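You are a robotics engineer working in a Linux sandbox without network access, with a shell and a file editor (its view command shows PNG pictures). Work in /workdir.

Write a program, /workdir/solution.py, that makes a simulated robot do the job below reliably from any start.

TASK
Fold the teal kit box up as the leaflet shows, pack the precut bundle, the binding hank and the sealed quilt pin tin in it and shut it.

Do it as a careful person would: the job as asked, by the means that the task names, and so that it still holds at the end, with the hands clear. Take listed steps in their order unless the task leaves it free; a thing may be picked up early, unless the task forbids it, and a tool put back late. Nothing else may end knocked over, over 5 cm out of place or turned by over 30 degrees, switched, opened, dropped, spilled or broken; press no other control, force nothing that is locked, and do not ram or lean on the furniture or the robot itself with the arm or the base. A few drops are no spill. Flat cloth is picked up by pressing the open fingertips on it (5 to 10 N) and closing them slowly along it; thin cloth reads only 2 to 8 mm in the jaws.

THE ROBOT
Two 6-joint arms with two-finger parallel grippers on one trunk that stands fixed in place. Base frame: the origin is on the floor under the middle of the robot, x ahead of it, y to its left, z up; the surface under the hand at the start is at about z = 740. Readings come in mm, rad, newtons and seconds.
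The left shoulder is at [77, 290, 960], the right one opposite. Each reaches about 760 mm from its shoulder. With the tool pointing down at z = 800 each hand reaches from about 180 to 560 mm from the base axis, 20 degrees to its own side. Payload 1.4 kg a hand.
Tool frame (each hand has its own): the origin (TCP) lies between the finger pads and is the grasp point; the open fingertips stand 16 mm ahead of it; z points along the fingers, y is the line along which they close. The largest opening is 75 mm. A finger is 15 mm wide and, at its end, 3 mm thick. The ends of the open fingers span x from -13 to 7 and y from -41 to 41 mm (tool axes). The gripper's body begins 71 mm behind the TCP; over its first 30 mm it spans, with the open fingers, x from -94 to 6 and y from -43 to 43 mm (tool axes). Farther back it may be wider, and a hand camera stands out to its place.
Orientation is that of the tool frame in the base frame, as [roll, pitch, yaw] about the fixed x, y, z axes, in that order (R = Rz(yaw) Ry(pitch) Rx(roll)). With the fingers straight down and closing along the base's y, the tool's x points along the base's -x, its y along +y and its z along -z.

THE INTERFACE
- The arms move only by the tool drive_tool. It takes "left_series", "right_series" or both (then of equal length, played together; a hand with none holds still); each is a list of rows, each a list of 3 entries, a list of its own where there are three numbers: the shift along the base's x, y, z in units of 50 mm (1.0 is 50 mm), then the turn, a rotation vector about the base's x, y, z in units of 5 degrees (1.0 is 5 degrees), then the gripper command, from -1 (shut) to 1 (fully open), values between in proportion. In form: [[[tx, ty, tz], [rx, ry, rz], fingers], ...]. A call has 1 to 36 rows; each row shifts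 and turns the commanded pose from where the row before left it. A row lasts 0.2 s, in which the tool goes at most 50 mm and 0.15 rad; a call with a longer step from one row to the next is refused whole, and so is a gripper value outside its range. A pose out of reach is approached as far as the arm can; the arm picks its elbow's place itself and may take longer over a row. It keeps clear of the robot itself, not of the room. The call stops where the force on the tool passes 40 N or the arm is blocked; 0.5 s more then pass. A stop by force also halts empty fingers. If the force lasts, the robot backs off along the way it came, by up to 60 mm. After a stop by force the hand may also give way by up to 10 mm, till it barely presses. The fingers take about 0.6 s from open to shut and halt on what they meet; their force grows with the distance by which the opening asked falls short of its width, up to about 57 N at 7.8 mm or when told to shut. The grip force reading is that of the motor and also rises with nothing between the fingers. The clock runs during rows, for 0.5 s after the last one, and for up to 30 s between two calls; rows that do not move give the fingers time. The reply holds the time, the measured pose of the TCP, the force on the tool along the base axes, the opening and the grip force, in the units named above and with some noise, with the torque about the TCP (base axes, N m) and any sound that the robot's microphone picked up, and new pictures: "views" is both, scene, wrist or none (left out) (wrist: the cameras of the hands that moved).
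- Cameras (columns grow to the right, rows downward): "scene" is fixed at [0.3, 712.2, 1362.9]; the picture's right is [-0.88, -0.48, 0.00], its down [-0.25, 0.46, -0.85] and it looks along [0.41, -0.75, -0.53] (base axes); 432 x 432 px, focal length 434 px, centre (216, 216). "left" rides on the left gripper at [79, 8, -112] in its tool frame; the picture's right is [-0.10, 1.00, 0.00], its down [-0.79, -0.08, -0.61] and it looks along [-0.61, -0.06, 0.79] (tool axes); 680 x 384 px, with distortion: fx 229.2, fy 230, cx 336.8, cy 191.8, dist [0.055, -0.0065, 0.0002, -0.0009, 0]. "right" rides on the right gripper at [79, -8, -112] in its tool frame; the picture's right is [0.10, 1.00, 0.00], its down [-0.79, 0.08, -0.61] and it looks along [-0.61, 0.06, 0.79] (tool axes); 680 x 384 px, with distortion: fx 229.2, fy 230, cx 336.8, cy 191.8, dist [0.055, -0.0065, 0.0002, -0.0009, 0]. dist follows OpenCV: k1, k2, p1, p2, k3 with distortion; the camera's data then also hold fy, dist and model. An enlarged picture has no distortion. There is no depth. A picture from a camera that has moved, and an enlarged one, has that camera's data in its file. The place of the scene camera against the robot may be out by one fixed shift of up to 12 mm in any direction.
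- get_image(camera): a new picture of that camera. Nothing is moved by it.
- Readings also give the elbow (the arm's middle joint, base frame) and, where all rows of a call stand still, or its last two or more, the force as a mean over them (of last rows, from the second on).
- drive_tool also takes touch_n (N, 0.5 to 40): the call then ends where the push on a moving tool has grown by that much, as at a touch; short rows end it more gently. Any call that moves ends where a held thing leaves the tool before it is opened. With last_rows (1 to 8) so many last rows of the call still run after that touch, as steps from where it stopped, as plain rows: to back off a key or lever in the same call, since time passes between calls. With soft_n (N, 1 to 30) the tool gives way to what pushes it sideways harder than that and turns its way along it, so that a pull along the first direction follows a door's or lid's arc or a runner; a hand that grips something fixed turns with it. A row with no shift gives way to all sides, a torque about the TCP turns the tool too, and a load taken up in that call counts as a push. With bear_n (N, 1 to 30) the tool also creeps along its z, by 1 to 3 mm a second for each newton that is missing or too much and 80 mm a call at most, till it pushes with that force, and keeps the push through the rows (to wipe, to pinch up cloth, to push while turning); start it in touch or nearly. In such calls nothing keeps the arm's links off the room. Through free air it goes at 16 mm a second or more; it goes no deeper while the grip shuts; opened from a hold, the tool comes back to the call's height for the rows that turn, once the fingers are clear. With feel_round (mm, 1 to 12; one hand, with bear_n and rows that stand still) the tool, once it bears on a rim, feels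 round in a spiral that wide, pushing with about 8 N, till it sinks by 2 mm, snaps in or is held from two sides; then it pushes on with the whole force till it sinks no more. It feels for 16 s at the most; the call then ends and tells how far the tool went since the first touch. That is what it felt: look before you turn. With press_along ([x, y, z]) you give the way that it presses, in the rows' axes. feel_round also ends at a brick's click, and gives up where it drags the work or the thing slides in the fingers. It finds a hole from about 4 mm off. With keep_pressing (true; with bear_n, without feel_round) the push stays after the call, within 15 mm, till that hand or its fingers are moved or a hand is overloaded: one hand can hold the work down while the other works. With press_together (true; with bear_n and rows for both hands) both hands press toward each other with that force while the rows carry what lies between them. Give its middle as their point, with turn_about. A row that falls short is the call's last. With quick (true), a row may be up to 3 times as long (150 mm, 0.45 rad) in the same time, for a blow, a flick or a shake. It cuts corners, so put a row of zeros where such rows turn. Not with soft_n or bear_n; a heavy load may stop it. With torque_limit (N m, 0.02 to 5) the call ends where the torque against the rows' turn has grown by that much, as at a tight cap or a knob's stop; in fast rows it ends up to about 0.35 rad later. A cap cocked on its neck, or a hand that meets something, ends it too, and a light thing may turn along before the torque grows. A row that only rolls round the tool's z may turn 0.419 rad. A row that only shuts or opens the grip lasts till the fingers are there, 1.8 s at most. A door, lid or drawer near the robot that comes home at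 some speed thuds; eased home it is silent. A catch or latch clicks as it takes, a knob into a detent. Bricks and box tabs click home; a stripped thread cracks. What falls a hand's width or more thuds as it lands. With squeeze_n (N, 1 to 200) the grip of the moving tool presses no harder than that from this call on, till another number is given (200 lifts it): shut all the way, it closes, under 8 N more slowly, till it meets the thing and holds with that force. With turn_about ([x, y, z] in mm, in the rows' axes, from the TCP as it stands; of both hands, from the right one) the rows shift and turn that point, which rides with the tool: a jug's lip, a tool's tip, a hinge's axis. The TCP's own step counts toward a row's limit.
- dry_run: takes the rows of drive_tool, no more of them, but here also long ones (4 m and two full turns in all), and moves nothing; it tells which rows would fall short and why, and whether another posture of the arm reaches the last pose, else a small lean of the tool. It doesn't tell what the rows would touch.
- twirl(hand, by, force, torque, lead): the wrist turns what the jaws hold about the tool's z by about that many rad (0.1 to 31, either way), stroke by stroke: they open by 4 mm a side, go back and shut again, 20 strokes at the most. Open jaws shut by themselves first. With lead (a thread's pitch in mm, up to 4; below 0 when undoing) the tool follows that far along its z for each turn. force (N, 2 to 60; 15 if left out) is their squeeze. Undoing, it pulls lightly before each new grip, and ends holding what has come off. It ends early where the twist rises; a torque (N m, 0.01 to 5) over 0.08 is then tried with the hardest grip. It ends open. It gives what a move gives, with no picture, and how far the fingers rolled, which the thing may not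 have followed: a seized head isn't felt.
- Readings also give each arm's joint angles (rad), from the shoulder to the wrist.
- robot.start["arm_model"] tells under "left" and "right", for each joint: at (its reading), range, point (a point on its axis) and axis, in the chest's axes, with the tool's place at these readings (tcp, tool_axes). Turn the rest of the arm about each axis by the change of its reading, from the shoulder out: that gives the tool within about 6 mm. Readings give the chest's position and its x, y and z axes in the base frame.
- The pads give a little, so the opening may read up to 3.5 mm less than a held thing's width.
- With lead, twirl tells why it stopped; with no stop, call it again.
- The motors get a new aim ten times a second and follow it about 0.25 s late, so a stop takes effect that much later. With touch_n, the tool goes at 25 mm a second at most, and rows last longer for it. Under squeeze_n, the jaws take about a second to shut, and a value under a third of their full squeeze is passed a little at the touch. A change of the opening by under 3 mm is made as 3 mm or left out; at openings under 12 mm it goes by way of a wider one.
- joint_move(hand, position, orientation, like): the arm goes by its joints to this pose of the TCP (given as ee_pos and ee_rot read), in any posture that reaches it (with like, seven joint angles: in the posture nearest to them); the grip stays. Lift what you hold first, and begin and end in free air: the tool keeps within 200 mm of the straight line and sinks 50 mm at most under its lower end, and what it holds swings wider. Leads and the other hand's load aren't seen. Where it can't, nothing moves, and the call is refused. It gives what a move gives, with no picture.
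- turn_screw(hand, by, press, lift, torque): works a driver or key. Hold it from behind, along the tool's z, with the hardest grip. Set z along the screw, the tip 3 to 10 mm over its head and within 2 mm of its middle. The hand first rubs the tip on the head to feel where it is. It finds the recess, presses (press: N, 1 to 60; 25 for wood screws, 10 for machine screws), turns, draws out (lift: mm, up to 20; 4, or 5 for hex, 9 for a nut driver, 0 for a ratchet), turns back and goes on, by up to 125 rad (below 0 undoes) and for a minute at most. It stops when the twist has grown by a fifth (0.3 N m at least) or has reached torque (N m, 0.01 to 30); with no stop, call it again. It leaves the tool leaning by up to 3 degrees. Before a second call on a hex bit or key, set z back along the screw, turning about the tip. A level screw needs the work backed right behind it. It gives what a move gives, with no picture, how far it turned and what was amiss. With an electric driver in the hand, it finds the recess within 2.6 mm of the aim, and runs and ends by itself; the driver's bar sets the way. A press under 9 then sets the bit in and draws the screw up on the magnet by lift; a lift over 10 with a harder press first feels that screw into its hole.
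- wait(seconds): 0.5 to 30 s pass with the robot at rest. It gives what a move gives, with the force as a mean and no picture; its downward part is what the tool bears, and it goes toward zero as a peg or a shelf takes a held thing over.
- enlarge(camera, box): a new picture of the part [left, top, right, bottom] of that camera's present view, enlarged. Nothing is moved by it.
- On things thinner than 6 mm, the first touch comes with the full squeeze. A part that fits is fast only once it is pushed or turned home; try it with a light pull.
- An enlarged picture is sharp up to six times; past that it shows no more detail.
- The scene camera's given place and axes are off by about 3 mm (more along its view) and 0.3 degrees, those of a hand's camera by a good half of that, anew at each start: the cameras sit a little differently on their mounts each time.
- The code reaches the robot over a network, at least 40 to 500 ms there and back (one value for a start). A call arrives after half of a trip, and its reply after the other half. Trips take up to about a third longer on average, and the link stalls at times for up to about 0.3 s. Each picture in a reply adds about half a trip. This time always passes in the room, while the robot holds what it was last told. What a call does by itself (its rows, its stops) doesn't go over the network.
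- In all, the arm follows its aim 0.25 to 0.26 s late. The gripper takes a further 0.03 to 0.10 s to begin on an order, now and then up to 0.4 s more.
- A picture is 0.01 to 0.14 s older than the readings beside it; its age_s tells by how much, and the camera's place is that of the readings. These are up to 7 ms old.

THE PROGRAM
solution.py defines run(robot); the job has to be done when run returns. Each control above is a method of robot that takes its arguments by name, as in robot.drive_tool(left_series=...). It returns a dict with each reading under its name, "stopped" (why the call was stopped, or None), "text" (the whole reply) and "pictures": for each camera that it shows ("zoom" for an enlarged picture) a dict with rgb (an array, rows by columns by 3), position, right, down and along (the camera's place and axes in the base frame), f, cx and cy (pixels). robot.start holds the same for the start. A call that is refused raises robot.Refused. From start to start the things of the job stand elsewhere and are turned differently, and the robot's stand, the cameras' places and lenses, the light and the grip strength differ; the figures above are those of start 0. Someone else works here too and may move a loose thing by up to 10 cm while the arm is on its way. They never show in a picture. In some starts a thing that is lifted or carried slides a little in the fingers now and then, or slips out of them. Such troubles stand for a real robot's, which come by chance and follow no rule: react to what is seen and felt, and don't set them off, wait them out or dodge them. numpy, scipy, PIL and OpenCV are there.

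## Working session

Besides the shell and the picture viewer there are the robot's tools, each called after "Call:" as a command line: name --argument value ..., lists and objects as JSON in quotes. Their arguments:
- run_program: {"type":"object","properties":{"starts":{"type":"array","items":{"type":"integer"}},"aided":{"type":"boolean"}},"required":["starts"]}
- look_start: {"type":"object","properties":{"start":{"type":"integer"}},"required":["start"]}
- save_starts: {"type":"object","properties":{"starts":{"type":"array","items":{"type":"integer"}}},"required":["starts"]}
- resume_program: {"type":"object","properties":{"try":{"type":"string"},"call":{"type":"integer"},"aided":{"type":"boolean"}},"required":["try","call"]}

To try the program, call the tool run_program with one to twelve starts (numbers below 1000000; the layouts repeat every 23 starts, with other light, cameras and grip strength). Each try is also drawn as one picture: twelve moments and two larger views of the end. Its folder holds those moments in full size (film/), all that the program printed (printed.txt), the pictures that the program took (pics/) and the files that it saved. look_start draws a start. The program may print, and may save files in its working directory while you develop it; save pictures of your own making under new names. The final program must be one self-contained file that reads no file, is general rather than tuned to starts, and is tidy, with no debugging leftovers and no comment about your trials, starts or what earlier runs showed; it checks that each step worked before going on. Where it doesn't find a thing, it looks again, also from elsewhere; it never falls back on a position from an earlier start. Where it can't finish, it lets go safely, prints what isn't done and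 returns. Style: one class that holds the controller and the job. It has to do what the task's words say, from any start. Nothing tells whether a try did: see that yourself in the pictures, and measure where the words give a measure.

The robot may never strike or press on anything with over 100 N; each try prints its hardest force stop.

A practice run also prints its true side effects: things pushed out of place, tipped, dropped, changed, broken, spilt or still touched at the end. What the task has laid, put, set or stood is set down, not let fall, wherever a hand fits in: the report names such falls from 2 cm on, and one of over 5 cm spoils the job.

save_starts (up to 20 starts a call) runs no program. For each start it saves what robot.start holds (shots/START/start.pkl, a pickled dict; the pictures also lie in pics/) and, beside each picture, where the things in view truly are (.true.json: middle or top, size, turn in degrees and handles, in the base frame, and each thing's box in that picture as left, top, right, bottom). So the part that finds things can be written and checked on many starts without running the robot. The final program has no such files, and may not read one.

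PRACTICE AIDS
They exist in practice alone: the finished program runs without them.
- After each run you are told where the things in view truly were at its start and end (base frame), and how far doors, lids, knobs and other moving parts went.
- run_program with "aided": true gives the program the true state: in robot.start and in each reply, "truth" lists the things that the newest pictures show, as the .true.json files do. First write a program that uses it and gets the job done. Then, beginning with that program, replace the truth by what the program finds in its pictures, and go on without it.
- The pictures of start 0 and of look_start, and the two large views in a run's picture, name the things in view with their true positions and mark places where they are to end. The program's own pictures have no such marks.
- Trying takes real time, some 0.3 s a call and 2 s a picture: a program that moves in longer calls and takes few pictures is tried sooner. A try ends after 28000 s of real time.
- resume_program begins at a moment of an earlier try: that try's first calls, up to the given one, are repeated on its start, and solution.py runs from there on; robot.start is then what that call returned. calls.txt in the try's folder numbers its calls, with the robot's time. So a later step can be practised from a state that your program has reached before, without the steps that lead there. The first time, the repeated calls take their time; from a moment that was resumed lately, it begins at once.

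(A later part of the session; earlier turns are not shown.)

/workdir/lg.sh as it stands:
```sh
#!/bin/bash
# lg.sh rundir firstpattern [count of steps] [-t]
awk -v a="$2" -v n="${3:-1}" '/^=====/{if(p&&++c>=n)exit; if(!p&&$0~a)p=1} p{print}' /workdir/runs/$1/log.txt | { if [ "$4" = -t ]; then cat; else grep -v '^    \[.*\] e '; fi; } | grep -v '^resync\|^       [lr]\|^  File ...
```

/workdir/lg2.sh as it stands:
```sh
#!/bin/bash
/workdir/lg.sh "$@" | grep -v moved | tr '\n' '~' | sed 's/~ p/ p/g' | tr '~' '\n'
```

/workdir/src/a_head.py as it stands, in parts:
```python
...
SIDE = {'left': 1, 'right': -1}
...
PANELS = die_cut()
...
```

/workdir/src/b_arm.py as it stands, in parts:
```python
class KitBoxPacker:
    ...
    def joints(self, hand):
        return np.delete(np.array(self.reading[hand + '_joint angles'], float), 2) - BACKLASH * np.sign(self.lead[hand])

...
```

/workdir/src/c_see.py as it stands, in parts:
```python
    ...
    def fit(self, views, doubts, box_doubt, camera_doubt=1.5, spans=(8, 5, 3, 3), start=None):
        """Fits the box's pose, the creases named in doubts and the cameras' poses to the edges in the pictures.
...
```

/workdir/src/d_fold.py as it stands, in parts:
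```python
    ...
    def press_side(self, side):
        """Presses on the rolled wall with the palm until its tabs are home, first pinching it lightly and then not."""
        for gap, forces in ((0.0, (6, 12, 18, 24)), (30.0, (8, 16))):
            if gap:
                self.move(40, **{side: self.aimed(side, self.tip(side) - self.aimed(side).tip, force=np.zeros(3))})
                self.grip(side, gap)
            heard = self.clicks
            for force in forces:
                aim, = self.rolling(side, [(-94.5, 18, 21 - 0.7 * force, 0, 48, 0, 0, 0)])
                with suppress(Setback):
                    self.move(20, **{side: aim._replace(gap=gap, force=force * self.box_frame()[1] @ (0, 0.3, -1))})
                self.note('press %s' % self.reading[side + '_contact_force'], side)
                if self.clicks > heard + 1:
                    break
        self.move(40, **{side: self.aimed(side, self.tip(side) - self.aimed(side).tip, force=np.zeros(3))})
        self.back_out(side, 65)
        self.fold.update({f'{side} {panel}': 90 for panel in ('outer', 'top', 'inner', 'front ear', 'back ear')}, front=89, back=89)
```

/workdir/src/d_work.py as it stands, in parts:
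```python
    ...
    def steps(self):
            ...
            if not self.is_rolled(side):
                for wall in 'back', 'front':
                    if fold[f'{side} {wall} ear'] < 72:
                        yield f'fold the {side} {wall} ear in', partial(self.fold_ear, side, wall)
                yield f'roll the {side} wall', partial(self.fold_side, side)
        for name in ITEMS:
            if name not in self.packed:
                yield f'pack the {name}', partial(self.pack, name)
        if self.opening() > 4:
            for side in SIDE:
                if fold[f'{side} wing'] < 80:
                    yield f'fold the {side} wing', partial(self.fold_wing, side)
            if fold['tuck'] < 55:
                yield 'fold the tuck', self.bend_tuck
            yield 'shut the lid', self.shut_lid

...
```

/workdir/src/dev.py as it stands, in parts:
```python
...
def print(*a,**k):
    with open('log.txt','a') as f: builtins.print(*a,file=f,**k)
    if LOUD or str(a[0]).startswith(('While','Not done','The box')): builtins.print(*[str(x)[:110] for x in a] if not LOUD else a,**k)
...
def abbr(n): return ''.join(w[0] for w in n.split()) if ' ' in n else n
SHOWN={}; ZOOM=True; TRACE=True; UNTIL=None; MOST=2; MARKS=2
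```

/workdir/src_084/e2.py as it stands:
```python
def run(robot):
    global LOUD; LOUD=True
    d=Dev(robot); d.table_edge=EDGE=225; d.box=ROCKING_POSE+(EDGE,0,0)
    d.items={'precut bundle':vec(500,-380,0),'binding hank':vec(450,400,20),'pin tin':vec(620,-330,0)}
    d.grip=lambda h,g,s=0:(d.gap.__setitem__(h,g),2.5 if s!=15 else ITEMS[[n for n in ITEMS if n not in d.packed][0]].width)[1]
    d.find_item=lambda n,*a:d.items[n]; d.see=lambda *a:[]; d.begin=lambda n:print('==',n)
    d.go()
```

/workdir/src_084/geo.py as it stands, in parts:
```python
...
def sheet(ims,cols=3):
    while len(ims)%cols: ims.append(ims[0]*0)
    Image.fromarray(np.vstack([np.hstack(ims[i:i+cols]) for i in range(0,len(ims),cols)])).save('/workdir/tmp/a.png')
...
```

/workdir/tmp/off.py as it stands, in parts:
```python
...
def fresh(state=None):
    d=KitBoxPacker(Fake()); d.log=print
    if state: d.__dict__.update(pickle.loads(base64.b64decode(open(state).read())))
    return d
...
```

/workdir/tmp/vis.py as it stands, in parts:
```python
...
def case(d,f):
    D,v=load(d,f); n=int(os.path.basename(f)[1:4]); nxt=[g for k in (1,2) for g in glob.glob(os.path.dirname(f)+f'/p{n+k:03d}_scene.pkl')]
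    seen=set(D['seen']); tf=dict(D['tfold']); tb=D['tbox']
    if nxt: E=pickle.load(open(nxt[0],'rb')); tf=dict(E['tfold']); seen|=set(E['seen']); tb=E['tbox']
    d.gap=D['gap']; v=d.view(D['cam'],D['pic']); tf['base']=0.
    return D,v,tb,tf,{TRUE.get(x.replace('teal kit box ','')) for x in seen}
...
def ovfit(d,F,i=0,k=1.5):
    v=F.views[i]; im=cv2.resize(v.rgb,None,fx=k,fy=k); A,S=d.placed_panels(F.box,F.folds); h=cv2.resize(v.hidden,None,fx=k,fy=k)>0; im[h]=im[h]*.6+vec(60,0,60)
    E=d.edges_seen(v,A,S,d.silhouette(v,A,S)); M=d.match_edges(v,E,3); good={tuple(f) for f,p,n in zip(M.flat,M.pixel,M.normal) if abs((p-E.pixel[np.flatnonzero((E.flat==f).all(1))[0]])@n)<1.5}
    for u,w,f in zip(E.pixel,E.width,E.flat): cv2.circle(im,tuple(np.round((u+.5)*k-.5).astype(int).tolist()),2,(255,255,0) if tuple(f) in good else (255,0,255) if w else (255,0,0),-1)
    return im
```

```bash
cd /workdir && cat tmp/off.py tmp/vis.py; ls runs/085_start17/p18*; for r in 080_start14 080_start9 080_start17 084_start17; do tail -3 runs/$r/log.txt | cut -c1-200; done
```

```text
import sys,glob,pickle,base64
src=''.join(open(f).read() for f in sorted(glob.glob('/workdir/src/[a-d]_*.py')))
exec(src)
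np.set_printoptions(precision=1,suppress=True,linewidth=200)
class Fake:
    start=pickle.load(open('/workdir/shots/19/start.pkl','rb'))
def fresh(state=None):
    d=KitBoxPacker(Fake()); d.log=print
    if state: d.__dict__.update(pickle.loads(base64.b64decode(open(state).read())))
    return d
from PIL import Image
def load(d,f):
    D=pickle.load(open(f,'rb')); d.reading=D['reading']; d.__dict__.update({k:D[k] for k in ('bias','lead','mounts','gap') if k in D and 'lead' in D}); return D,d.view('scene' if D['cam']=='zoom' else D['cam'],D['pic'])
def overlay(d,v,box,folds,k=1):
    im=cv2.resize(v.rgb,None,fx=k,fy=k); A,S=d.placed_panels(box,folds); h=cv2.resize(v.hidden,None,fx=k,fy=k)>0; im[h]=im[h]*.6+vec(60,0,60)
    for p,a,s,z in zip(PANELS.values(),A,S,d.faces_seen(v,A,S)):
        u,dep=project(v,p.outline@a[:,:2].T+s+z*a[:,2])
        if dep.min()>15: cv2.polylines(im,[np.round(((u+.5)*k-.5)*8).astype('i4')],True,(255,255,0),1,cv2.LINE_AA,3)
    for u in d.match_rim(v,A,S,3)[2]: cv2.circle(im,tuple(np.round((u+.5)*k-.5).astype(int).tolist()),1,(255,0,0),-1)
    return im
def sheet(ims,cols=2,w=None):
    if w: ims=[cv2.resize(i,(w,i.shape[0]*w//i.shape[1]),interpolation=cv2.INTER_AREA) for i in ims]
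    H=max(i.shape[0] for i in ims); ims=[np.pad(i,((0,H-i.shape[0]),(0,0),(0,0))) for i in ims]
    while len(ims)%cols: ims.append(ims[0]*0)
    Image.fromarray(np.vstack([np.hstack(ims[i:i+cols]) for i in range(0,len(ims),cols)])).save('/workdir/tmp/a.png')
exec(open('/workdir/tmp/off.py').read())
import time,os
TRUE={'front wall':'front','back wall':'back','lid':'lid','tuck flap':'tuck'}
for s_ in SIDE:
    for a_,b_ in (('front ear','front ear'),('back ear','back ear'),('outer wall','outer'),('wall top','top'),('inner wall','inner'),('lid wing','wing')): TRUE[f'{s_} {a_}']=f'{s_} {b_}'
def abbr(n): return ''.join(w[0] for w in n.split()) if ' ' in n else n
def case(d,f):
    D,v=load(d,f); n=int(os.path.basename(f)[1:4]); nxt=[g for k in (1,2) for g in glob.glob(os.path.dirname(f)+f'/p{n+k:03d}_scene.pkl')]
    seen=set(D['seen']); tf=dict(D['tfold']); tb=D['tbox']
    if nxt: E=pickle.load(open(nxt[0],'rb')); tf=dict(E['tfold']); seen|=set(E['seen']); tb=E['tbox']
    d.gap=D['gap']; v=d.view(D['cam'],D['pic']); tf['base']=0.
    return D,v,tb,tf,{TRUE.get(x.replace('teal kit box ','')) for x in seen}
def overlay(d,v,box,folds,k=1):
    im=cv2.resize(v.rgb,None,fx=k,fy=k); A,S=d.placed_panels(box,folds); h=cv2.resize(v.hidden,None,fx=k,fy=k)>0; im[h]=im[h]*.6+vec(60,0,60)
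    E=d.edges_seen(v,A,S,d.silhouette(v,A,S))
    for u,w in zip(E.pixel,E.width): cv2.circle(im,tuple(np.round((u+.5)*k-.5).astype(int).tolist()),1,(255,0,255) if w else (255,60,0),-1)
    return im
def ovfit(d,F,i=0,k=1.5):
    v=F.views[i]; im=cv2.resize(v.rgb,None,fx=k,fy=k); A,S=d.placed_panels(F.box,F.folds); h=cv2.resize(v.hidden,None,fx=k,fy=k)>0; im[h]=im[h]*.6+vec(60,0,60)
    E=d.edges_seen(v,A,S,d.silhouette(v,A,S)); M=d.match_edges(v,E,3); good={tuple(f) for f,p,n in zip(M.flat,M.pixel,M.normal) if abs((p-E.pixel[np.flatnonzero((E.flat==f).all(1))[0]])@n)<1.5}
    for u,w,f in zip(E.pixel,E.width,E.flat): cv2.circle(im,tuple(np.round((u+.5)*k-.5).astype(int).tolist()),2,(255,255,0) if tuple(f) in good else (255,0,255) if w else (255,0,0),-1)
    return im
runs/085_start17/p180_left.pkl
runs/085_start17/p180_left.png
runs/085_start17/p181_right.pkl
runs/085_start17/p181_right.png
  seen 404 459 [1.4 1.2 0.2 0.7] []
look p167 [454.    0.6 -86.2] [-1.  11.6  0.8] lid=87/91 lbe=80/90 rfe=84/90 rbe=84/90 rt=96/81 ri=92/98
The box is folded, packed and shut.
  seen 382 461 [1.3 1.3 0.2 0.7] []
look p160 [458.4   0.6 -87.3] [ 6.4 -1.4  0.7] lid=88/91 lbe=84/90 li=100/91 rt=92/87 ri=87/92
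The box is folded, packed and shut.
  seen 624 827 [1.  0.9 0.2 0.5] []
look p168 [454.1   6.3 -88. ] [-0.9 -2.7 -1. ] lid=82/83 lbe=106/90 lt=91/80 li=93/99 rt=90/78 ri=87/101
The box is folded, packed and shut.
  seen 678 872 [1.  1.  0.2 0.7] []
look p240 [431.    9.2 -72.7] [ 3.   0.2 -0.7] lid=86/94 tuck=94/86 lw=121/93 rw=104/92 rt=86/78 ri=76/101
The box is folded, packed and shut.
```

```bash
cd /workdir && cat > tmp/w7.py <<'E'
exec(open('/workdir/tmp/vis.py').read())
d=fresh(); ims=[]
for run,ns in (('085_start17',(180,181)),('080_start14',(166,167)),('080_start9',(159,160)),('080_start17',(167,168)),('084_start17',(239,240))):
    vs=[]
    for n in ns:
        f,=glob.glob(f'/workdir/runs/{run}/p{n:03d}_*.pkl'); D,v,tb,tf,seen=case(d,f); vs.append(v); d.target={h:d.joints(h) for h in SIDE}
    d.box=D['box']; d.fold=dict.fromkeys(PANELS,90.); d.fold.update(base=0,lid=90,tuck=88); d.locked=set(PANELS)-{'lid','tuck'}
    for s in SIDE: d.fold.update({f'{s} top':85,f'{s} inner':94,f'{s} wing':92})
    print(run,tb,'true opening %.1f'%(180-tf['back']-tf['lid']))
    for g in (80,85,90,93):
        d.fold['lid']=g; d.fold['tuck']=178-g
        F=d.fit(vs,{'lid':5,'tuck':5},(6,6,3)); print('  ',g,F.found.sum(),F.expected.sum(),F.box,{k:round(v,1) for k,v in F.folds.items()})
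        if g==90 and run in('085_start17','080_start9'): ims+=[ovfit(d,F,i,1.4) for i in (0,1)]
sheet(ims,2)
E
python3 tmp/w7.py
```

```text
085_start17 [417.  27. -88.] true opening -2.3
   80 365 459 [419.3  26.5 -88.6] {'lid': np.float64(84.7), 'tuck': np.float64(98.5)}
   85 376 474 [419.2  26.3 -88.7] {'lid': np.float64(85.1), 'tuck': np.float64(93.5)}
   90 401 482 [418.9  26.2 -88.8] {'lid': np.float64(85.8), 'tuck': np.float64(93.1)}
   93 373 433 [418.1  25.7 -89. ] {'lid': np.float64(87.5), 'tuck': np.float64(91.3)}
080_start14 [455. -11. -87.] true opening -2.2
   80 114 434 [422.8  -1.4 -87.6] {'lid': np.float64(82.0), 'tuck': np.float64(98.0)}
   85 104 432 [421.9  -1.4 -87.5] {'lid': np.float64(83.2), 'tuck': np.float64(93.0)}
   90 99 472 [423.   -1.5 -87.8] {'lid': np.float64(90.0), 'tuck': np.float64(88.0)}
   93 95 392 [423.4  -1.5 -88. ] {'lid': np.float64(93.1), 'tuck': np.float64(85.0)}
080_start9 [452.   2. -88.] true opening -2.3
   80 57 403 [442.4   0.5 -88.8] {'lid': np.float64(78.4), 'tuck': np.float64(98.0)}
   85 357 428 [456.9   0.4 -87.7] {'lid': np.float64(85.8), 'tuck': np.float64(92.2)}
   90 402 430 [457.2  -0.1 -87.4] {'lid': np.float64(86.9), 'tuck': np.float64(87.7)}
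   93 420 452 [457.3   0.  -87.6] {'lid': np.float64(87.2), 'tuck': np.float64(85.1)}
080_start17 [455.   9. -87.] true opening 5.9
   80 70 390 [425.5   6.4 -90.9] {'lid': np.float64(79.7), 'tuck': np.float64(98.0)}
   85 70 394 [425.    5.7 -90.4] {'lid': np.float64(80.9), 'tuck': np.float64(93.0)}
   90 304 419 [451.2   6.2 -88.3] {'lid': np.float64(84.7), 'tuck': np.float64(87.5)}
   93 301 451 [450.3   5.5 -88.5] {'lid': np.float64(86.3), 'tuck': np.float64(85.7)}
084_start17 [428.   9. -72.] true opening -2.2
   80 405 469 [429.4   7.1 -72.8] {'lid': np.float64(83.7), 'tuck': np.float64(98.0)}
   85 450 485 [429.5   7.1 -72.8] {'lid': np.float64(83.7), 'tuck': np.float64(93.6)}
   90 411 427 [429.4   7.  -72.8] {'lid': np.float64(91.9), 'tuck': np.float64(85.3)}
   93 407 423 [429.4   7.1 -72.8] {'lid': np.float64(92.9), 'tuck': np.float64(83.9)}
```

View /workdir/tmp/a.png

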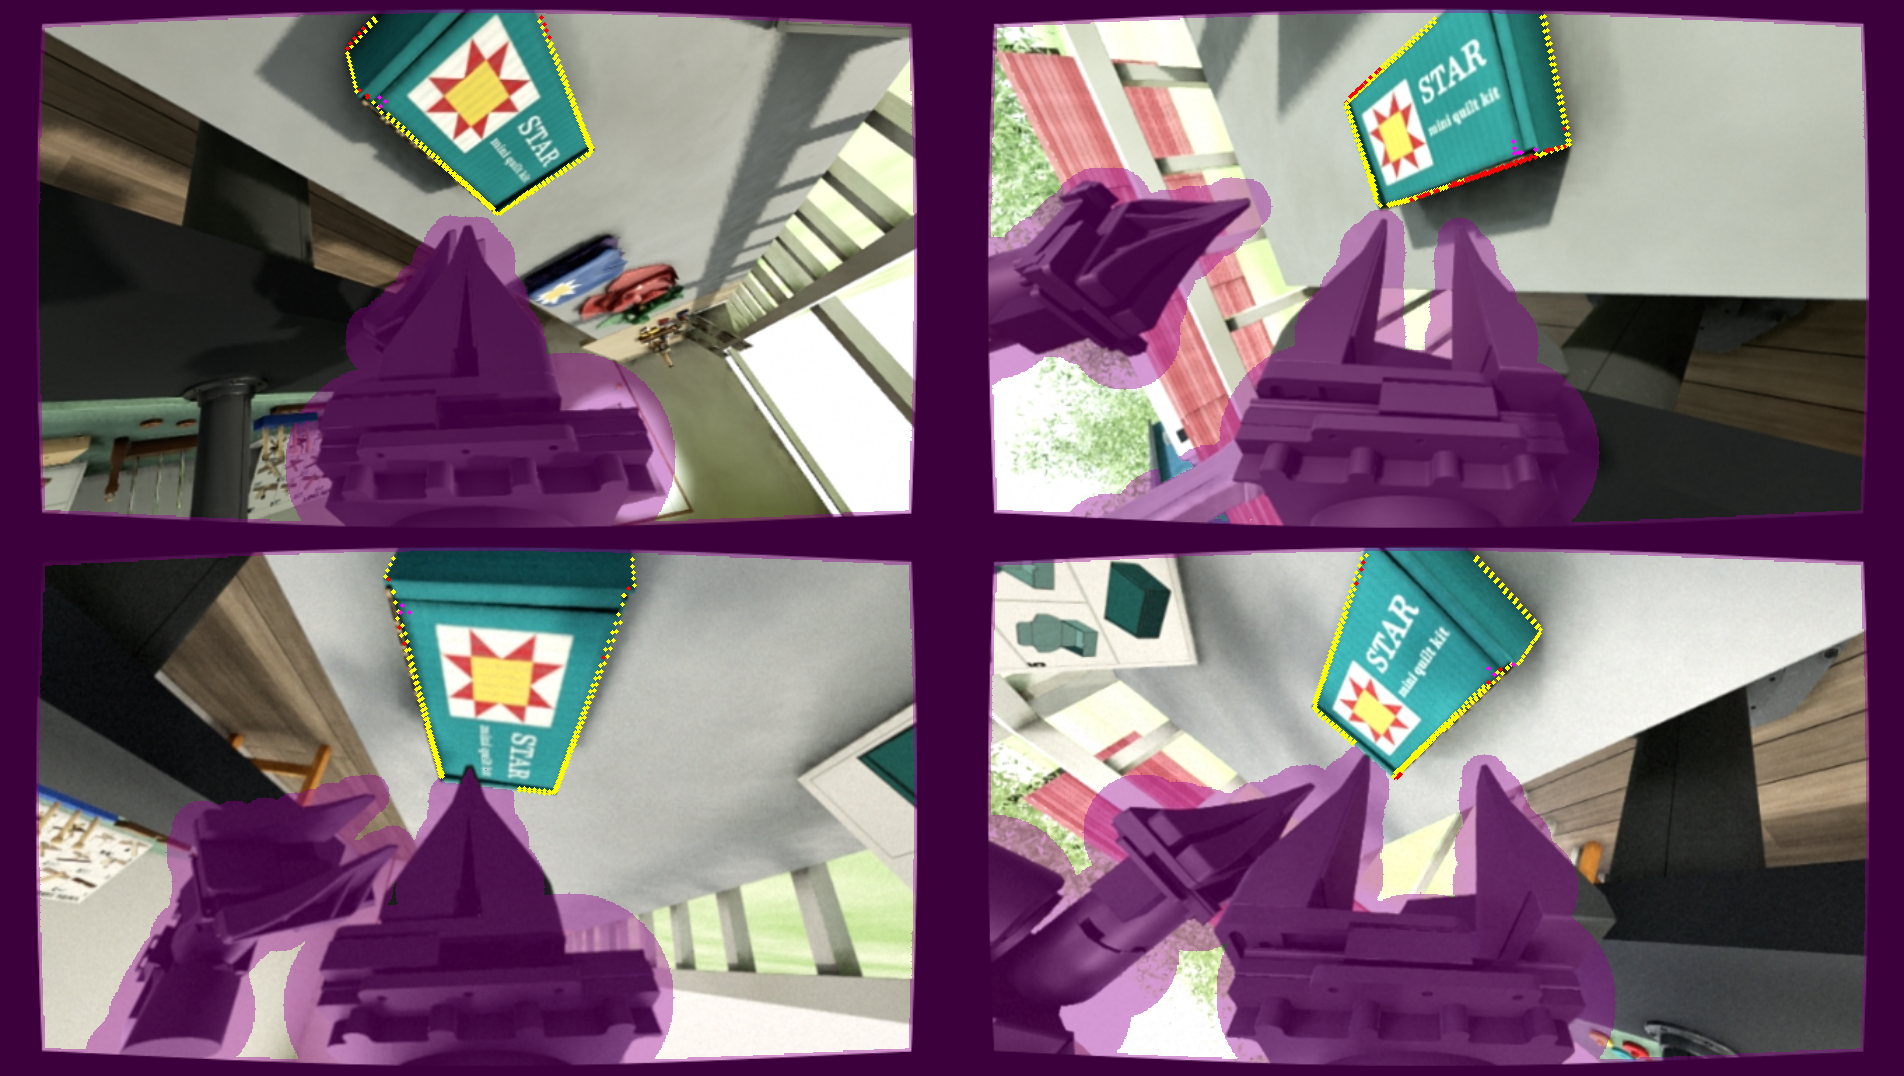

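```bash
cd /workdir && sed -i 's/if self.opening() > 4:/if self.opening() > 7.5:/' src/d_work.py && for r in 080_start17 080_start9; do ./lg2.sh $r 'roll the' 1 | grep -A14 '^low' | cut -c1-190; done
```

```text
low r p=[80 15 20] err=[-7.8 -3.4 -1.5] F=[-0.5 0 -0.5] w=31.3 p86 [460 11 -89] rbe=93 ro=90 rt=90 ri=67
pinch r p=[90 18 23] err=[-3.3 0.2 -0.8] F=[0 0 2.5] w=8.8 p87 [461 11 -88] 1 rfe=90 rbe=90 rt=70 ri=110
width 8.8 8.8 33.5
press [-4.7, -2.0, 13.5] r p=[89 16 19] err=[-5.2 -2.3 2.1] F=[-0 1.8 -6 ] w=8.7 p88 [461 11 -88] 
press [-11.1, -2.9, 21.7] r p=[89 15 16] err=[-5.4 -3.3 3.9] F=[-0 3.6 -12 ] w=8.7 p89 [461 11 -88] 
press [-11.1, -1.7, 27.4] r p=[90 14 13] err=[-5 -4.4 4.8] F=[0 5.4 -18 ] w=8.7 p90 [461 11 -88] 
press [-15.7, -3.3, 29.8] r p=[90 13 11] err=[-4.3 -4.8 6.5] F=[-0 7.2 -24 ] w=8.7 p91 [461 11 -88] rt=72 ri=108
press [-4.8, 1.4, 10.3] r p=[86 9 9] err=[-8.1 -8.5 -6.7] F=[-0 2.4 -8 ] w=29.6 p92 [461 11 -88] rt=79 ri=100
press [-9.8, 0.4, 23.5] r p=[86 8 6] err=[-8.5 -9.9 -4.2] F=[-0 4.8 -16 ] w=29.6 p93 [461 11 -88] 
 seen 141 159 [1.8 1.7 0.4 0.8 7.9 8.3 2.8] []
look p94 [461.4 8.9 -89 ] [1.4 -1.1 -0 ] lid=-14/-10 ro=88/90 rt=89/78 ri=89/101
low r p=[80 18 24] err=[-7.3 0.2 2.9] F=[-0.5 0 -0.5] w=31.2 p84 [451 8 -91] back=84 rbe=92 ro=90 rt=87 ri=68
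pinch r p=[90 20 26] err=[-2.8 1.9 1.6] F=[0 0 2.5] w=9.6 p85 [451 8 -90] rfe=90 rbe=90 rt=69 ri=109
width 9.6 9.6 28.0
press [-6.0, -2.4, 14.0] r p=[91 19 24] err=[-3.7 1.2 7.6] F=[0 1.8 -6 ] w=8.8 p86 [451 8 -90] 
press [-11.1, -1.1, 24.0] r p=[91 19 23] err=[-3.9 0.6 10.4] F=[0 3.6 -12 ] w=8.8 p87 [451 8 -90] rt=71
press [-14.0, -1.4, 29.2] r p=[93 16 16] err=[-1.4 -2.2 7.5] F=[0 5.4 -18 ] w=9.2 p88 [451 8 -90] rt=80 ri=100
press [-13.8, -0.8, 28.8] r p=[91 21 16] err=[-3.1 3 11.4] F=[0 7.2 -24 ] w=8.8 p89 [453 8 -90] back=88
press [0.1, 2.6, 10.0] r p=[91 18 12] err=[-3.5 -0.2 -3.6] F=[0 2.4 -8 ] w=30.0 p90 [454 8 -90] ri=99
press [-4.0, 0.2, 21.2] r p=[90 16 9] err=[-4.3 -2.1 -0.7] F=[0 4.8 -16 ] w=30.0 p91 [454 8 -90] rt=88 ri=92
 seen 144 160 [1.8 1.7 0.4 0.7 8.1 8.7 3.5] []
look p92 [461.6 7 -88.8] [7.6 -1 1.2] lid=-11/-10 ro=88/90 rt=91/87 ri=90/92
```

```bash
cd /workdir && python3 - <<'E'
p='src/d_fold.py'; s=open(p).read()
s=s.replace("for gap, forces in ((0.0, (6, 12, 18, 24)), (30.0, (8, 16))):","for gap, y, pitch, forces in ((0.0, 18, 48, (6, 12, 18, 24)), (30.0, 29, 54, (1, 9, 18))):")
s=s.replace("[(-94.5, 18, 21 - 0.7 * force, 0, 48, 0, 0, 0)]","[(-94.5, y, 21 - 0.7 * force, 0, pitch, 0, 0, 0)]")
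open(p,'w').write(s)
E
cat src/e1.py; ./mk.sh src/e2.py && python3 dry.py | cut -c1-120 | head -80
```

```text
def run(robot):
    Dev(robot).go()
== start the front and the back wall
== fold the back wall up
    hold 1016 right 29 [-80. -27.  22.] room 0.19 [ 14.  -3. 147.]
    hold 1017 right 7 [-80. -27.   3.] room 0.33 [ -5.  -9. 190.]
    withdraw 579 right 5 [-80. -27.  23.] room 0.33 [ -5.  -9. 131.]
== fold the front wall up
== fold the right back ear in
== fold the right front ear in
== roll the right wall
width 2.5 2.5 0.1
== fold the left back ear in
== fold the left front ear in
== roll the left wall
width 2.5 2.5 0.0
== pack the precut bundle
miss [ 0. -0.] 0.0
== pack the binding hank
miss [0. 0.] 0.0
== pack the pin tin
miss [ 0. -0.] 0.0
== fold the left wing
width 2.5
width 2.5
== fold the right wing
width 2.5
width 2.5
== fold the tuck
width 2.5
== shut the lid
The box is folded, packed and shut.

dry ok
```

```bash
cd /workdir && sed -i 's/MOST=2; MARKS=2/MOST=4; MARKS=1/' src/dev.py && ./mk.sh src/e1.py && cp -r src src_086
```

```text
(no output)
```

Call:
run_program --starts '[1,2,3,4,5,6,7,8,10,12,16,21]' --aided true

```text
start 1: the program ran to its end; ended at 1516 s after 832 calls; force stops 0; side effects: none; picture: runs/086_start1/film.png
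truly, at the start (base frame, mm): teal kit box middle [333.0, -12.0, 741.0], turned -104.0 degrees; precut bundle middle [353.0, -318.0, 749.0], turned 8.0 degrees; teal kit box inside top [337.0, -13.0, 743.0], turned -104.0 degrees; binding hank middle [355.0, 470.0, 748.0], turned 179.0 degrees; sealed quilt pin tin middle [505.0, -233.0, 748.0], turned 179.0 degrees; teal kit box right outer wall middle [303.0, -136.0, 741.0], turned to -0.0 degrees (shut 90.0, open 0.0); teal kit box left outer wall middle [363.0, 112.0, 741.0], turned to -0.0 degrees (shut 90.0, open 0.0); teal kit box right wall top middle [295.0, -168.0, 741.0], turned to 0.0 degrees (shut 90.0, open 0.0); teal kit box left front ear middle [277.0, 126.0, 741.0], turned to -0.0 degrees (shut 90.0, open 0.0); teal kit box left wall top middle [371.0, 143.0, 741.0], turned to 0.0 degrees (shut 90.0, open 0.0); teal kit box right inner wall middle [288.0, -199.0, 741.0], turned to 0.0 degrees (shut 90.0, open 0.0); teal kit box right back ear middle [389.0, -150.0, 741.0], turned to 0.0 degrees (shut 90.0, open 0.0); teal kit box right front ear middle [220.0, -109.0, 741.0], turned to -0.0 degrees (shut 90.0, open 0.0); teal kit box left inner wall middle [378.0, 174.0, 741.0], turned to 0.0 degrees (shut 90.0, open 0.0); teal kit box front wall middle [248.0, 8.0, 741.0], turned to 0.0 degrees (shut 90.0, open 0.0); teal kit box left back ear middle [446.0, 85.0, 741.0], turned to 0.0 degrees (shut 90.0, open 0.0)
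truly, at the end (base frame, mm): teal kit box middle [416.0, 26.0, 741.0], turned -85.0 degrees; teal kit box left wall top middle [408.0, 121.0, 800.0], turned to 88.0 degrees (shut 90.0, open 0.0); teal kit box left outer wall middle [408.0, 125.0, 771.0], turned to 89.5 degrees (shut 90.0, open 0.0); teal kit box left inner wall middle [409.0, 117.0, 771.0], turned to 91.3 degrees (shut 90.0, open 0.0); teal kit box left lid wing middle [410.0, 112.0, 776.0], turned to 93.8 degrees (shut 90.0, open 0.0); teal kit box right wall top middle [424.0, -69.0, 800.0], turned to 88.2 degrees (shut 90.0, open 0.0); teal kit box right outer wall middle [425.0, -72.0, 771.0], turned to 89.5 degrees (shut 90.0, open 0.0); teal kit box right inner wall middle [424.0, -65.0, 771.0], turned to 91.1 degrees (shut 90.0, open 0.0); folded t-shirt middle [380.0, -545.0, 771.0], turned -89.0 degrees; folded t-shirt middle [383.0, -541.0, 750.0], turned -91.0 degrees; teal kit box lid middle [417.0, 26.0, 797.0], turned to 91.5 degrees (shut 90.0, open 0.0); teal kit box front wall middle [357.0, 21.0, 770.0], turned to 89.3 degrees (shut 90.0, open 0.0); teal kit box tuck flap middle [360.0, 22.0, 769.0], turned to 88.0 degrees (shut 90.0, open 0.0); teal kit box back wall middle [475.0, 31.0, 771.0], turned to 90.8 degrees (shut 90.0, open 0.0)
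truly, parts that move: teal kit box right outer wall turns from 90 (shut) to 0 (open) degrees: -0 at the start, -0 to 90.5 on the way, 89.5 at the end; teal kit box left outer wall turns from 90 (shut) to 0 (open) degrees: -0 at the start, -4.6 to 90.5 on the way, 89.5 at the end; teal kit box right wall top turns from 90 (shut) to 0 (open) degrees: 0 at the start, 0 to 99.2 on the way, 88.2 at the end; teal kit box left front ear turns from 90 (shut) to 0 (open) degrees: -0 at the start, -28.2 to 161.7 on the way, 89.5 at the end; teal kit box left wall top turns from 90 (shut) to 0 (open) degrees: 0 at the start, 0 to 99.6 on the way, 88 at the end; teal kit box right inner wall turns from 90 (shut) to 0 (open) degrees: 0 at the start, 0 to 109.3 on the way, 91.1 at the end; teal kit box right back ear turns from 90 (shut) to 0 (open) degrees: 0 at the start, -76.2 to 172 on the way, 89.5 at the end; teal kit box right front ear turns from 90 (shut) to 0 (open) degrees: -0 at the start, -28.2 to 162.2 on the way, 89.5 at the end
While trying to put the precut bundle aside: a move was cut short (stopped in row 23 (right hand): the held th
The box is folded, packed and shut.
sl@759

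start 2: the program ran to its end; ended at 712 s after 287 calls; force stops 1, the hardest at 40 N; side effects: kit box is still touched; picture: runs/086_start2/film.png
truly, at the start (base frame, mm): teal kit box middle [470.0, -6.0, 741.0], turned 171.0 degrees; precut bundle middle [428.0, -388.0, 749.0], turned -169.0 degrees; teal kit box inside top [470.0, -10.0, 743.0], turned 171.0 degrees; binding hank middle [381.0, 271.0, 748.0], turned 124.0 degrees; sealed quilt pin tin middle [564.0, -302.0, 748.0], turned -106.0 degrees; teal kit box right lid wing middle [336.0, -163.0, 741.0], turned to 0.0 degrees (shut 90.0, open 0.0); teal kit box right front ear middle [364.0, 98.0, 741.0], turned to -0.0 degrees (shut 90.0, open 0.0); teal kit box right wall top middle [312.0, 19.0, 741.0], turned to 0.0 degrees (shut 90.0, open 0.0); teal kit box right outer wall middle [344.0, 14.0, 741.0], turned to -0.0 degrees (shut 90.0, open 0.0); teal kit box right inner wall middle [281.0, 24.0, 741.0], turned to 0.0 degrees (shut 90.0, open 0.0); teal kit box lid middle [443.0, -179.0, 741.0], turned to -0.0 degrees (shut 90.0, open 0.0); teal kit box tuck flap middle [430.0, -260.0, 741.0], turned to -0.0 degrees (shut 90.0, open 0.0); teal kit box right back ear middle [337.0, -73.0, 741.0], turned to 0.0 degrees (shut 90.0, open 0.0); teal kit box back wall middle [456.0, -94.0, 741.0], turned to -0.0 degrees (shut 90.0, open 0.0); teal kit box front wall middle [484.0, 80.0, 741.0], turned to 0.0 degrees (shut 90.0, open 0.0); teal kit box left lid wing middle [550.0, -197.0, 741.0], turned to 0.0 degrees (shut 90.0, open 0.0)
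truly, at the end (base frame, mm): teal kit box middle [441.0, -22.0, 741.0], turned -34.0 degrees; teal kit box inside top [444.0, -19.0, 743.0], turned -34.0 degrees; binding hank middle [357.0, 333.0, 748.0], turned 96.0 degrees; sealed quilt pin tin middle [580.0, -327.0, 748.0], turned -139.0 degrees; teal kit box left outer wall middle [335.0, 48.0, 742.0], turned to 0.4 degrees (shut 90.0, open 0.0); teal kit box left front ear middle [293.0, -26.0, 749.0], turned to 0.0 degrees (shut 90.0, open 0.0); teal kit box front wall middle [393.0, -94.0, 749.0], turned to 15.7 degrees (shut 90.0, open 0.0); teal kit box left wall top middle [308.0, 66.0, 742.0], turned to -0.3 degrees (shut 90.0, open 0.0); teal kit box back wall middle [488.0, 48.0, 755.0], turned to 27.4 degrees (shut 90.0, open 0.0); teal kit box left inner wall middle [282.0, 84.0, 742.0], turned to -0.4 degrees (shut 90.0, open 0.0); teal kit box lid middle [531.0, 112.0, 795.0], turned to -0.1 degrees (shut 90.0, open 0.0); teal kit box left back ear middle [387.0, 114.0, 754.0], turned to 0.4 degrees (shut 90.0, open 0.0); teal kit box left lid wing middle [441.0, 173.0, 795.0], turned to 0.1 degrees (shut 90.0, open 0.0); teal kit box right lid wing middle [622.0, 53.0, 795.0], turned to 0.1 degrees (shut 90.0, open 0.0); teal kit box right back ear middle [588.0, -20.0, 754.0], turned to -0.0 degrees (shut 90.0, open 0.0); teal kit box tuck flap middle [572.0, 173.0, 833.0], turned to -0.0 degrees (shut 90.0, open 0.0)
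truly, parts that move: teal kit box right lid wing turns from 90 (shut) to 0 (open) degrees: 0 at the start, 0 to 0.1 on the way, 0.1 at the end; teal kit box right front ear turns from 90 (shut) to 0 (open) degrees: -0 at the start, -0 to 8.5 on the way, 1.1 at the end; teal kit box right wall top turns from 90 (shut) to 0 (open) degrees: 0 at the start, 0 to 1.2 on the way, 1.1 at the end; teal kit box right outer wall turns from 90 (shut) to 0 (open) degrees: -0 at the start, -0 to 1.9 on the way, 0.4 at the end; teal kit box right inner wall turns from 90 (shut) to 0 (open) degrees: 0 at the start, 0 to 1.2 on the way, 1.2 at the end; teal kit box lid turns from 90 (shut) to 0 (open) degrees: -0 at the start, -2.4 to 11.1 on the way, -0.1 at the end; teal kit box tuck flap turns from 90 (shut) to 0 (open) degrees: -0 at the start, -7.2 to -0 on the way, -0 at the end; teal kit box right back ear turns from 90 (shut) to 0 (open) degrees: 0 at the start, 0 to 0.1 on the way, -0 at the end
While trying to fold the back wall up: a move was cut short (out of reach).
While trying to fold the back wall up: a move was cut short (out of reach).
While trying to fold the back wall up: a move was cut short (out of reach).
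While trying to fold the back wall up: a move was cut short (out of reach).
While trying to fold the back wall up: a move was cut short (out of reach).
fbwu@284

start 3: the program ran to its end; ended at 1535 s after 765 calls; force stops 0; side effects: none; picture: runs/086_start3/film.png
truly, at the start (base frame, mm): teal kit box middle [492.0, -56.0, 741.0], turned -29.0 degrees; precut bundle middle [455.0, -296.0, 749.0], turned -27.0 degrees; teal kit box inside top [494.0, -52.0, 743.0], turned -29.0 degrees; binding hank middle [398.0, 295.0, 748.0], turned 54.0 degrees; sealed quilt pin tin middle [573.0, -385.0, 748.0], turned 86.0 degrees; teal kit box left inner wall middle [324.0, 37.0, 741.0], turned to -0.0 degrees (shut 90.0, open 0.0); teal kit box left wall top middle [352.0, 21.0, 741.0], turned to -0.0 degrees (shut 90.0, open 0.0); teal kit box left outer wall middle [380.0, 6.0, 741.0], turned to -0.0 degrees (shut 90.0, open 0.0); teal kit box left front ear middle [344.0, -73.0, 741.0], turned to -0.0 degrees (shut 90.0, open 0.0); teal kit box left back ear middle [428.0, 79.0, 741.0], turned to 0.0 degrees (shut 90.0, open 0.0); teal kit box front wall middle [450.0, -132.0, 741.0], turned to 0.0 degrees (shut 90.0, open 0.0); teal kit box left lid wing middle [482.0, 151.0, 741.0], turned to 0.0 degrees (shut 90.0, open 0.0); teal kit box right front ear middle [557.0, -190.0, 741.0], turned to -0.0 degrees (shut 90.0, open 0.0); teal kit box back wall middle [535.0, 22.0, 741.0], turned to -0.0 degrees (shut 90.0, open 0.0); teal kit box right outer wall middle [604.0, -117.0, 741.0], turned to -0.0 degrees (shut 90.0, open 0.0); teal kit box lid middle [576.0, 97.0, 741.0], turned to -0.0 degrees (shut 90.0, open 0.0)
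truly, at the end (base frame, mm): teal kit box left wall top middle [411.0, 107.0, 800.0], turned to 88.3 degrees (shut 90.0, open 0.0); teal kit box left outer wall middle [411.0, 110.0, 771.0], turned to 89.5 degrees (shut 90.0, open 0.0); teal kit box left inner wall middle [411.0, 103.0, 771.0], turned to 91.0 degrees (shut 90.0, open 0.0); teal kit box left lid wing middle [412.0, 97.0, 776.0], turned to 95.8 degrees (shut 90.0, open 0.0); teal kit box right wall top middle [430.0, -82.0, 800.0], turned to 87.8 degrees (shut 90.0, open 0.0); teal kit box right outer wall middle [431.0, -86.0, 771.0], turned to 89.5 degrees (shut 90.0, open 0.0); teal kit box right inner wall middle [430.0, -78.0, 771.0], turned to 91.5 degrees (shut 90.0, open 0.0); teal kit box right lid wing middle [430.0, -72.0, 776.0], turned to 96.1 degrees (shut 90.0, open 0.0); teal kit box lid middle [421.0, 12.0, 797.0], turned to 91.5 degrees (shut 90.0, open 0.0); teal kit box front wall middle [362.0, 6.0, 770.0], turned to 89.5 degrees (shut 90.0, open 0.0); teal kit box tuck flap middle [365.0, 7.0, 769.0], turned to 88.0 degrees (shut 90.0, open 0.0); teal kit box back wall middle [479.0, 18.0, 771.0], turned to 90.8 degrees (shut 90.0, open 0.0)
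truly, parts that move: teal kit box left inner wall turns from 90 (shut) to 0 (open) degrees: -0 at the start, -0 to 110.1 on the way, 91 at the end; teal kit box left wall top turns from 90 (shut) to 0 (open) degrees: -0 at the start, -0 to 99.4 on the way, 88.3 at the end; teal kit box left outer wall turns from 90 (shut) to 0 (open) degrees: -0 at the start, -1.6 to 90.5 on the way, 89.5 at the end; teal kit box left front ear turns from 90 (shut) to 0 (open) degrees: -0 at the start, -22.7 to 160.7 on the way, 89.5 at the end; teal kit box left back ear turns from 90 (shut) to 0 (open) degrees: 0 at the start, -77.4 to 172 on the way, 89.5 at the end; teal kit box front wall turns from 90 (shut) to 0 (open) degrees: 0 at the start, -2.2 to 144.9 on the way, 89.5 at the end; teal kit box left lid wing turns from 90 (shut) to 0 (open) degrees: 0 at the start, 0 to 172 on the way, 95.8 at the end; teal kit box right front ear turns from 90 (shut) to 0 (open) degrees: -0 at the start, -22.7 to 162.5 on the way, 89.5 at the end
While trying to put the precut bundle aside: the precut bundle is no longer where it was.
The box is folded, packed and shut.
sl@694

start 4: the program ran to its end; ended at 1494 s after 733 calls; force stops 0; side effects: none; picture: runs/086_start4/film.png
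truly, at the start (base frame, mm): teal kit box middle [378.0, -37.0, 741.0], turned -101.0 degrees; precut bundle middle [504.0, -330.0, 749.0], turned -103.0 degrees; teal kit box inside top [382.0, -37.0, 743.0], turned -101.0 degrees; binding hank middle [532.0, 245.0, 748.0], turned 167.0 degrees; sealed quilt pin tin middle [341.0, -346.0, 748.0], turned 68.0 degrees; folded t-shirt middle [380.0, -645.0, 771.0], turned -89.0 degrees; folded t-shirt middle [383.0, -641.0, 750.0], turned -91.0 degrees; teal kit box left inner wall middle [415.0, 152.0, 741.0], turned to 0.0 degrees (shut 90.0, open 0.0); teal kit box left wall top middle [409.0, 120.0, 741.0], turned to 0.0 degrees (shut 90.0, open 0.0); teal kit box right inner wall middle [342.0, -225.0, 741.0], turned to 0.0 degrees (shut 90.0, open 0.0); teal kit box left front ear middle [316.0, 99.0, 741.0], turned to -0.0 degrees (shut 90.0, open 0.0); teal kit box left outer wall middle [403.0, 89.0, 741.0], turned to -0.0 degrees (shut 90.0, open 0.0); teal kit box right wall top middle [348.0, -194.0, 741.0], turned to 0.0 degrees (shut 90.0, open 0.0)
truly, at the end (base frame, mm): teal kit box left wall top middle [412.0, 108.0, 800.0], turned to 88.4 degrees (shut 90.0, open 0.0); teal kit box left outer wall middle [412.0, 111.0, 771.0], turned to 89.5 degrees (shut 90.0, open 0.0); teal kit box left lid wing middle [414.0, 98.0, 776.0], turned to 96.1 degrees (shut 90.0, open 0.0); teal kit box right wall top middle [431.0, -81.0, 800.0], turned to 81.2 degrees (shut 90.0, open 0.0); teal kit box right outer wall middle [432.0, -85.0, 771.0], turned to 89.6 degrees (shut 90.0, open 0.0); teal kit box right inner wall middle [431.0, -78.0, 772.0], turned to 98.0 degrees (shut 90.0, open 0.0); teal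 kit box lid middle [422.0, 13.0, 797.0], turned to 91.5 degrees (shut 90.0, open 0.0); teal kit box front wall middle [363.0, 7.0, 770.0], turned to 89.6 degrees (shut 90.0, open 0.0); teal kit box tuck flap middle [366.0, 8.0, 769.0], turned to 88.0 degrees (shut 90.0, open 0.0); teal kit box back wall middle [480.0, 19.0, 771.0], turned to 90.8 degrees (shut 90.0, open 0.0); folded t-shirt middle [380.0, -645.0, 771.0], turned -89.0 degrees; folded t-shirt middle [383.0, -641.0, 750.0], turned -91.0 degrees
truly, parts that move: teal kit box left inner wall turns from 90 (shut) to 0 (open) degrees: 0 at the start, 0 to 110.3 on the way, 90.9 at the end; teal kit box left wall top turns from 90 (shut) to 0 (open) degrees: 0 at the start, -0.4 to 99.3 on the way, 88.4 at the end; teal kit box right inner wall turns from 90 (shut) to 0 (open) degrees: 0 at the start, 0 to 110.4 on the way, 98 at the end; teal kit box left front ear turns from 90 (shut) to 0 (open) degrees: -0 at the start, -44.3 to 161.7 on the way, 89.5 at the end; teal kit box left outer wall turns from 90 (shut) to 0 (open) degrees: -0 at the start, -8.6 to 90.5 on the way, 89.5 at the end; teal kit box right wall top turns from 90 (shut) to 0 (open) degrees: 0 at the start, 0 to 81.5 on the way, 81.2 at the end; teal kit box left back ear turns from 90 (shut) to 0 (open) degrees: 0 at the start, -75.1 to 172 on the way, 89.5 at the end; teal kit box front wall turns from 90 (shut) to 0 (open) degrees: 0 at the start, -3.4 to 151.5 on the way, 89.6 at the end
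The box is folded, packed and shut.
sl@661

start 5: the program ran to its end; ended at 1375 s after 660 calls; force stops 0; side effects: none; picture: runs/086_start5/film.png
truly, at the start (base frame, mm): teal kit box middle [494.0, -114.0, 741.0], turned 47.0 degrees; precut bundle middle [437.0, -497.0, 749.0], turned -69.0 degrees; teal kit box inside top [491.0, -111.0, 743.0], turned 47.0 degrees; binding hank middle [392.0, 183.0, 748.0], turned -110.0 degrees; sealed quilt pin tin middle [553.0, -367.0, 748.0], turned 127.0 degrees; teal kit box left lid wing middle [291.0, -75.0, 741.0], turned to 0.0 degrees (shut 90.0, open 0.0); teal kit box tuck flap middle [305.0, 60.0, 741.0], turned to -0.0 degrees (shut 90.0, open 0.0); teal kit box lid middle [366.0, 4.0, 741.0], turned to -0.0 degrees (shut 90.0, open 0.0); teal kit box left back ear middle [348.0, -144.0, 741.0], turned to 0.0 degrees (shut 90.0, open 0.0); teal kit box back wall middle [429.0, -54.0, 741.0], turned to -0.0 degrees (shut 90.0, open 0.0); teal kit box right lid wing middle [438.0, 85.0, 741.0], turned to 0.0 degrees (shut 90.0, open 0.0); teal kit box left outer wall middle [407.0, -208.0, 741.0], turned to -0.0 degrees (shut 90.0, open 0.0); teal kit box left wall top middle [385.0, -232.0, 741.0], turned to 0.0 degrees (shut 90.0, open 0.0); teal kit box left inner wall middle [364.0, -255.0, 741.0], turned to 0.0 degrees (shut 90.0, open 0.0); teal kit box right back ear middle [512.0, 34.0, 741.0], turned to 0.0 degrees (shut 90.0, open 0.0); folded t-shirt middle [430.0, -695.0, 771.0], turned -89.0 degrees
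truly, at the end (base frame, mm): teal kit box middle [512.0, 34.0, 741.0], turned -79.0 degrees; precut bundle middle [520.0, 10.0, 752.0], turned -83.0 degrees; teal kit box inside top [516.0, 35.0, 743.0], turned -79.0 degrees; teal kit box tuck flap middle [639.0, 58.0, 926.0], turned to 0.1 degrees (shut 90.0, open 0.0); teal kit box right lid wing middle [628.0, -55.0, 851.0], turned to -1.1 degrees (shut 90.0, open 0.0); teal kit box lid middle [607.0, 52.0, 850.0], turned to -9.2 degrees (shut 90.0, open 0.0); teal kit box right inner wall middle [533.0, -77.0, 801.0], turned to 63.9 degrees (shut 90.0, open 0.0); teal kit box left lid wing middle [587.0, 158.0, 851.0], turned to -0.5 degrees (shut 90.0, open 0.0); teal kit box left inner wall middle [490.0, 154.0, 814.0], turned to 56.2 degrees (shut 90.0, open 0.0); teal kit box right wall top middle [538.0, -103.0, 786.0], turned to 46.2 degrees (shut 90.0, open 0.0); teal kit box right back ear middle [569.0, -49.0, 775.0], turned to 95.8 degrees (shut 90.0, open 0.0); teal kit box right front ear middle [488.0, -72.0, 776.0], turned to 79.0 degrees (shut 90.0, open 0.0); teal kit box right outer wall middle [534.0, -83.0, 762.0], turned to 45.1 degrees (shut 90.0, open 0.0); teal kit box left wall top middle [487.0, 170.0, 788.0], turned to 22.2 degrees (shut 90.0, open 0.0); teal kit box back wall middle [577.0, 46.0, 770.0], turned to 75.8 degrees (shut 90.0, open 0.0); teal kit box front wall middle [445.0, 22.0, 769.0], turned to 71.2 degrees (shut 90.0, open 0.0)
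truly, parts that move: teal kit box left lid wing turns from 90 (shut) to 0 (open) degrees: 0 at the start, -0.6 to 6.5 on the way, -0.5 at the end; teal kit box tuck flap turns from 90 (shut) to 0 (open) degrees: -0 at the start, -9.8 to 0.1 on the way, 0.1 at the end; teal kit box lid turns from 90 (shut) to 0 (open) degrees: -0 at the start, -26 to 11.6 on the way, -9.2 at the end; teal kit box left back ear turns from 90 (shut) to 0 (open) degrees: 0 at the start, -76.8 to 169.6 on the way, 85.1 at the end; teal kit box back wall turns from 90 (shut) to 0 (open) degrees: -0 at the start, -1.2 to 160.7 on the way, 75.8 at the end; teal kit box right lid wing turns from 90 (shut) to 0 (open) degrees: 0 at the start, -12.5 to 0.1 on the way, -1.1 at the end; teal kit box left outer wall turns from 90 (shut) to 0 (open) degrees: -0 at the start, -1.6 to 99.1 on the way, 48.6 at the end; teal kit box left wall top turns from 90 (shut) to 0 (open) degrees: 0 at the start, 0 to 51.6 on the way, 22.2 at the end
While trying to pack the precut bundle: the box is not to be made out in the pictures.
While trying to pack the precut bundle: the box is not to be made out in the pictures.
While trying to pack the precut bundle: the box is not to be made out in the pictures.
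While trying to pack the precut bundle: the box is not to be made out in the pictures.
While trying to pack the precut bundle: the box is not to be made out in the pictures.
ppb@535

start 6: the program ran to its end; ended at 1352 s after 651 calls; force stops 0; side effects: none; picture: runs/086_start6/film.png
truly, at the start (base frame, mm): teal kit box middle [556.0, -23.0, 741.0], turned 128.0 degrees; precut bundle middle [513.0, -376.0, 749.0], turned 61.0 degrees; teal kit box inside top [553.0, -26.0, 743.0], turned 128.0 degrees; binding hank middle [514.0, 280.0, 748.0], turned -102.0 degrees; sealed quilt pin tin middle [407.0, -305.0, 748.0], turned -92.0 degrees; teal kit box right inner wall middle [438.0, 128.0, 741.0], turned to 0.0 degrees (shut 90.0, open 0.0); teal kit box right back ear middle [413.0, 19.0, 741.0], turned to 0.0 degrees (shut 90.0, open 0.0); teal kit box right wall top middle [458.0, 103.0, 741.0], turned to 0.0 degrees (shut 90.0, open 0.0); teal kit box right lid wing middle [351.0, -45.0, 741.0], turned to 0.0 degrees (shut 90.0, open 0.0); teal kit box right outer wall middle [478.0, 77.0, 741.0], turned to -0.0 degrees (shut 90.0, open 0.0); teal kit box tuck flap middle [353.0, -181.0, 741.0], turned to -0.0 degrees (shut 90.0, open 0.0); teal kit box lid middle [418.0, -130.0, 741.0], turned to -0.0 degrees (shut 90.0, open 0.0); teal kit box right front ear middle [550.0, 125.0, 741.0], turned to -0.0 degrees (shut 90.0, open 0.0); teal kit box back wall middle [486.0, -77.0, 741.0], turned to -0.0 degrees (shut 90.0, open 0.0); teal kit box left lid wing middle [483.0, -217.0, 741.0], turned to 0.0 degrees (shut 90.0, open 0.0); teal kit box front wall middle [625.0, 31.0, 741.0], turned to 0.0 degrees (shut 90.0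, open 0.0)
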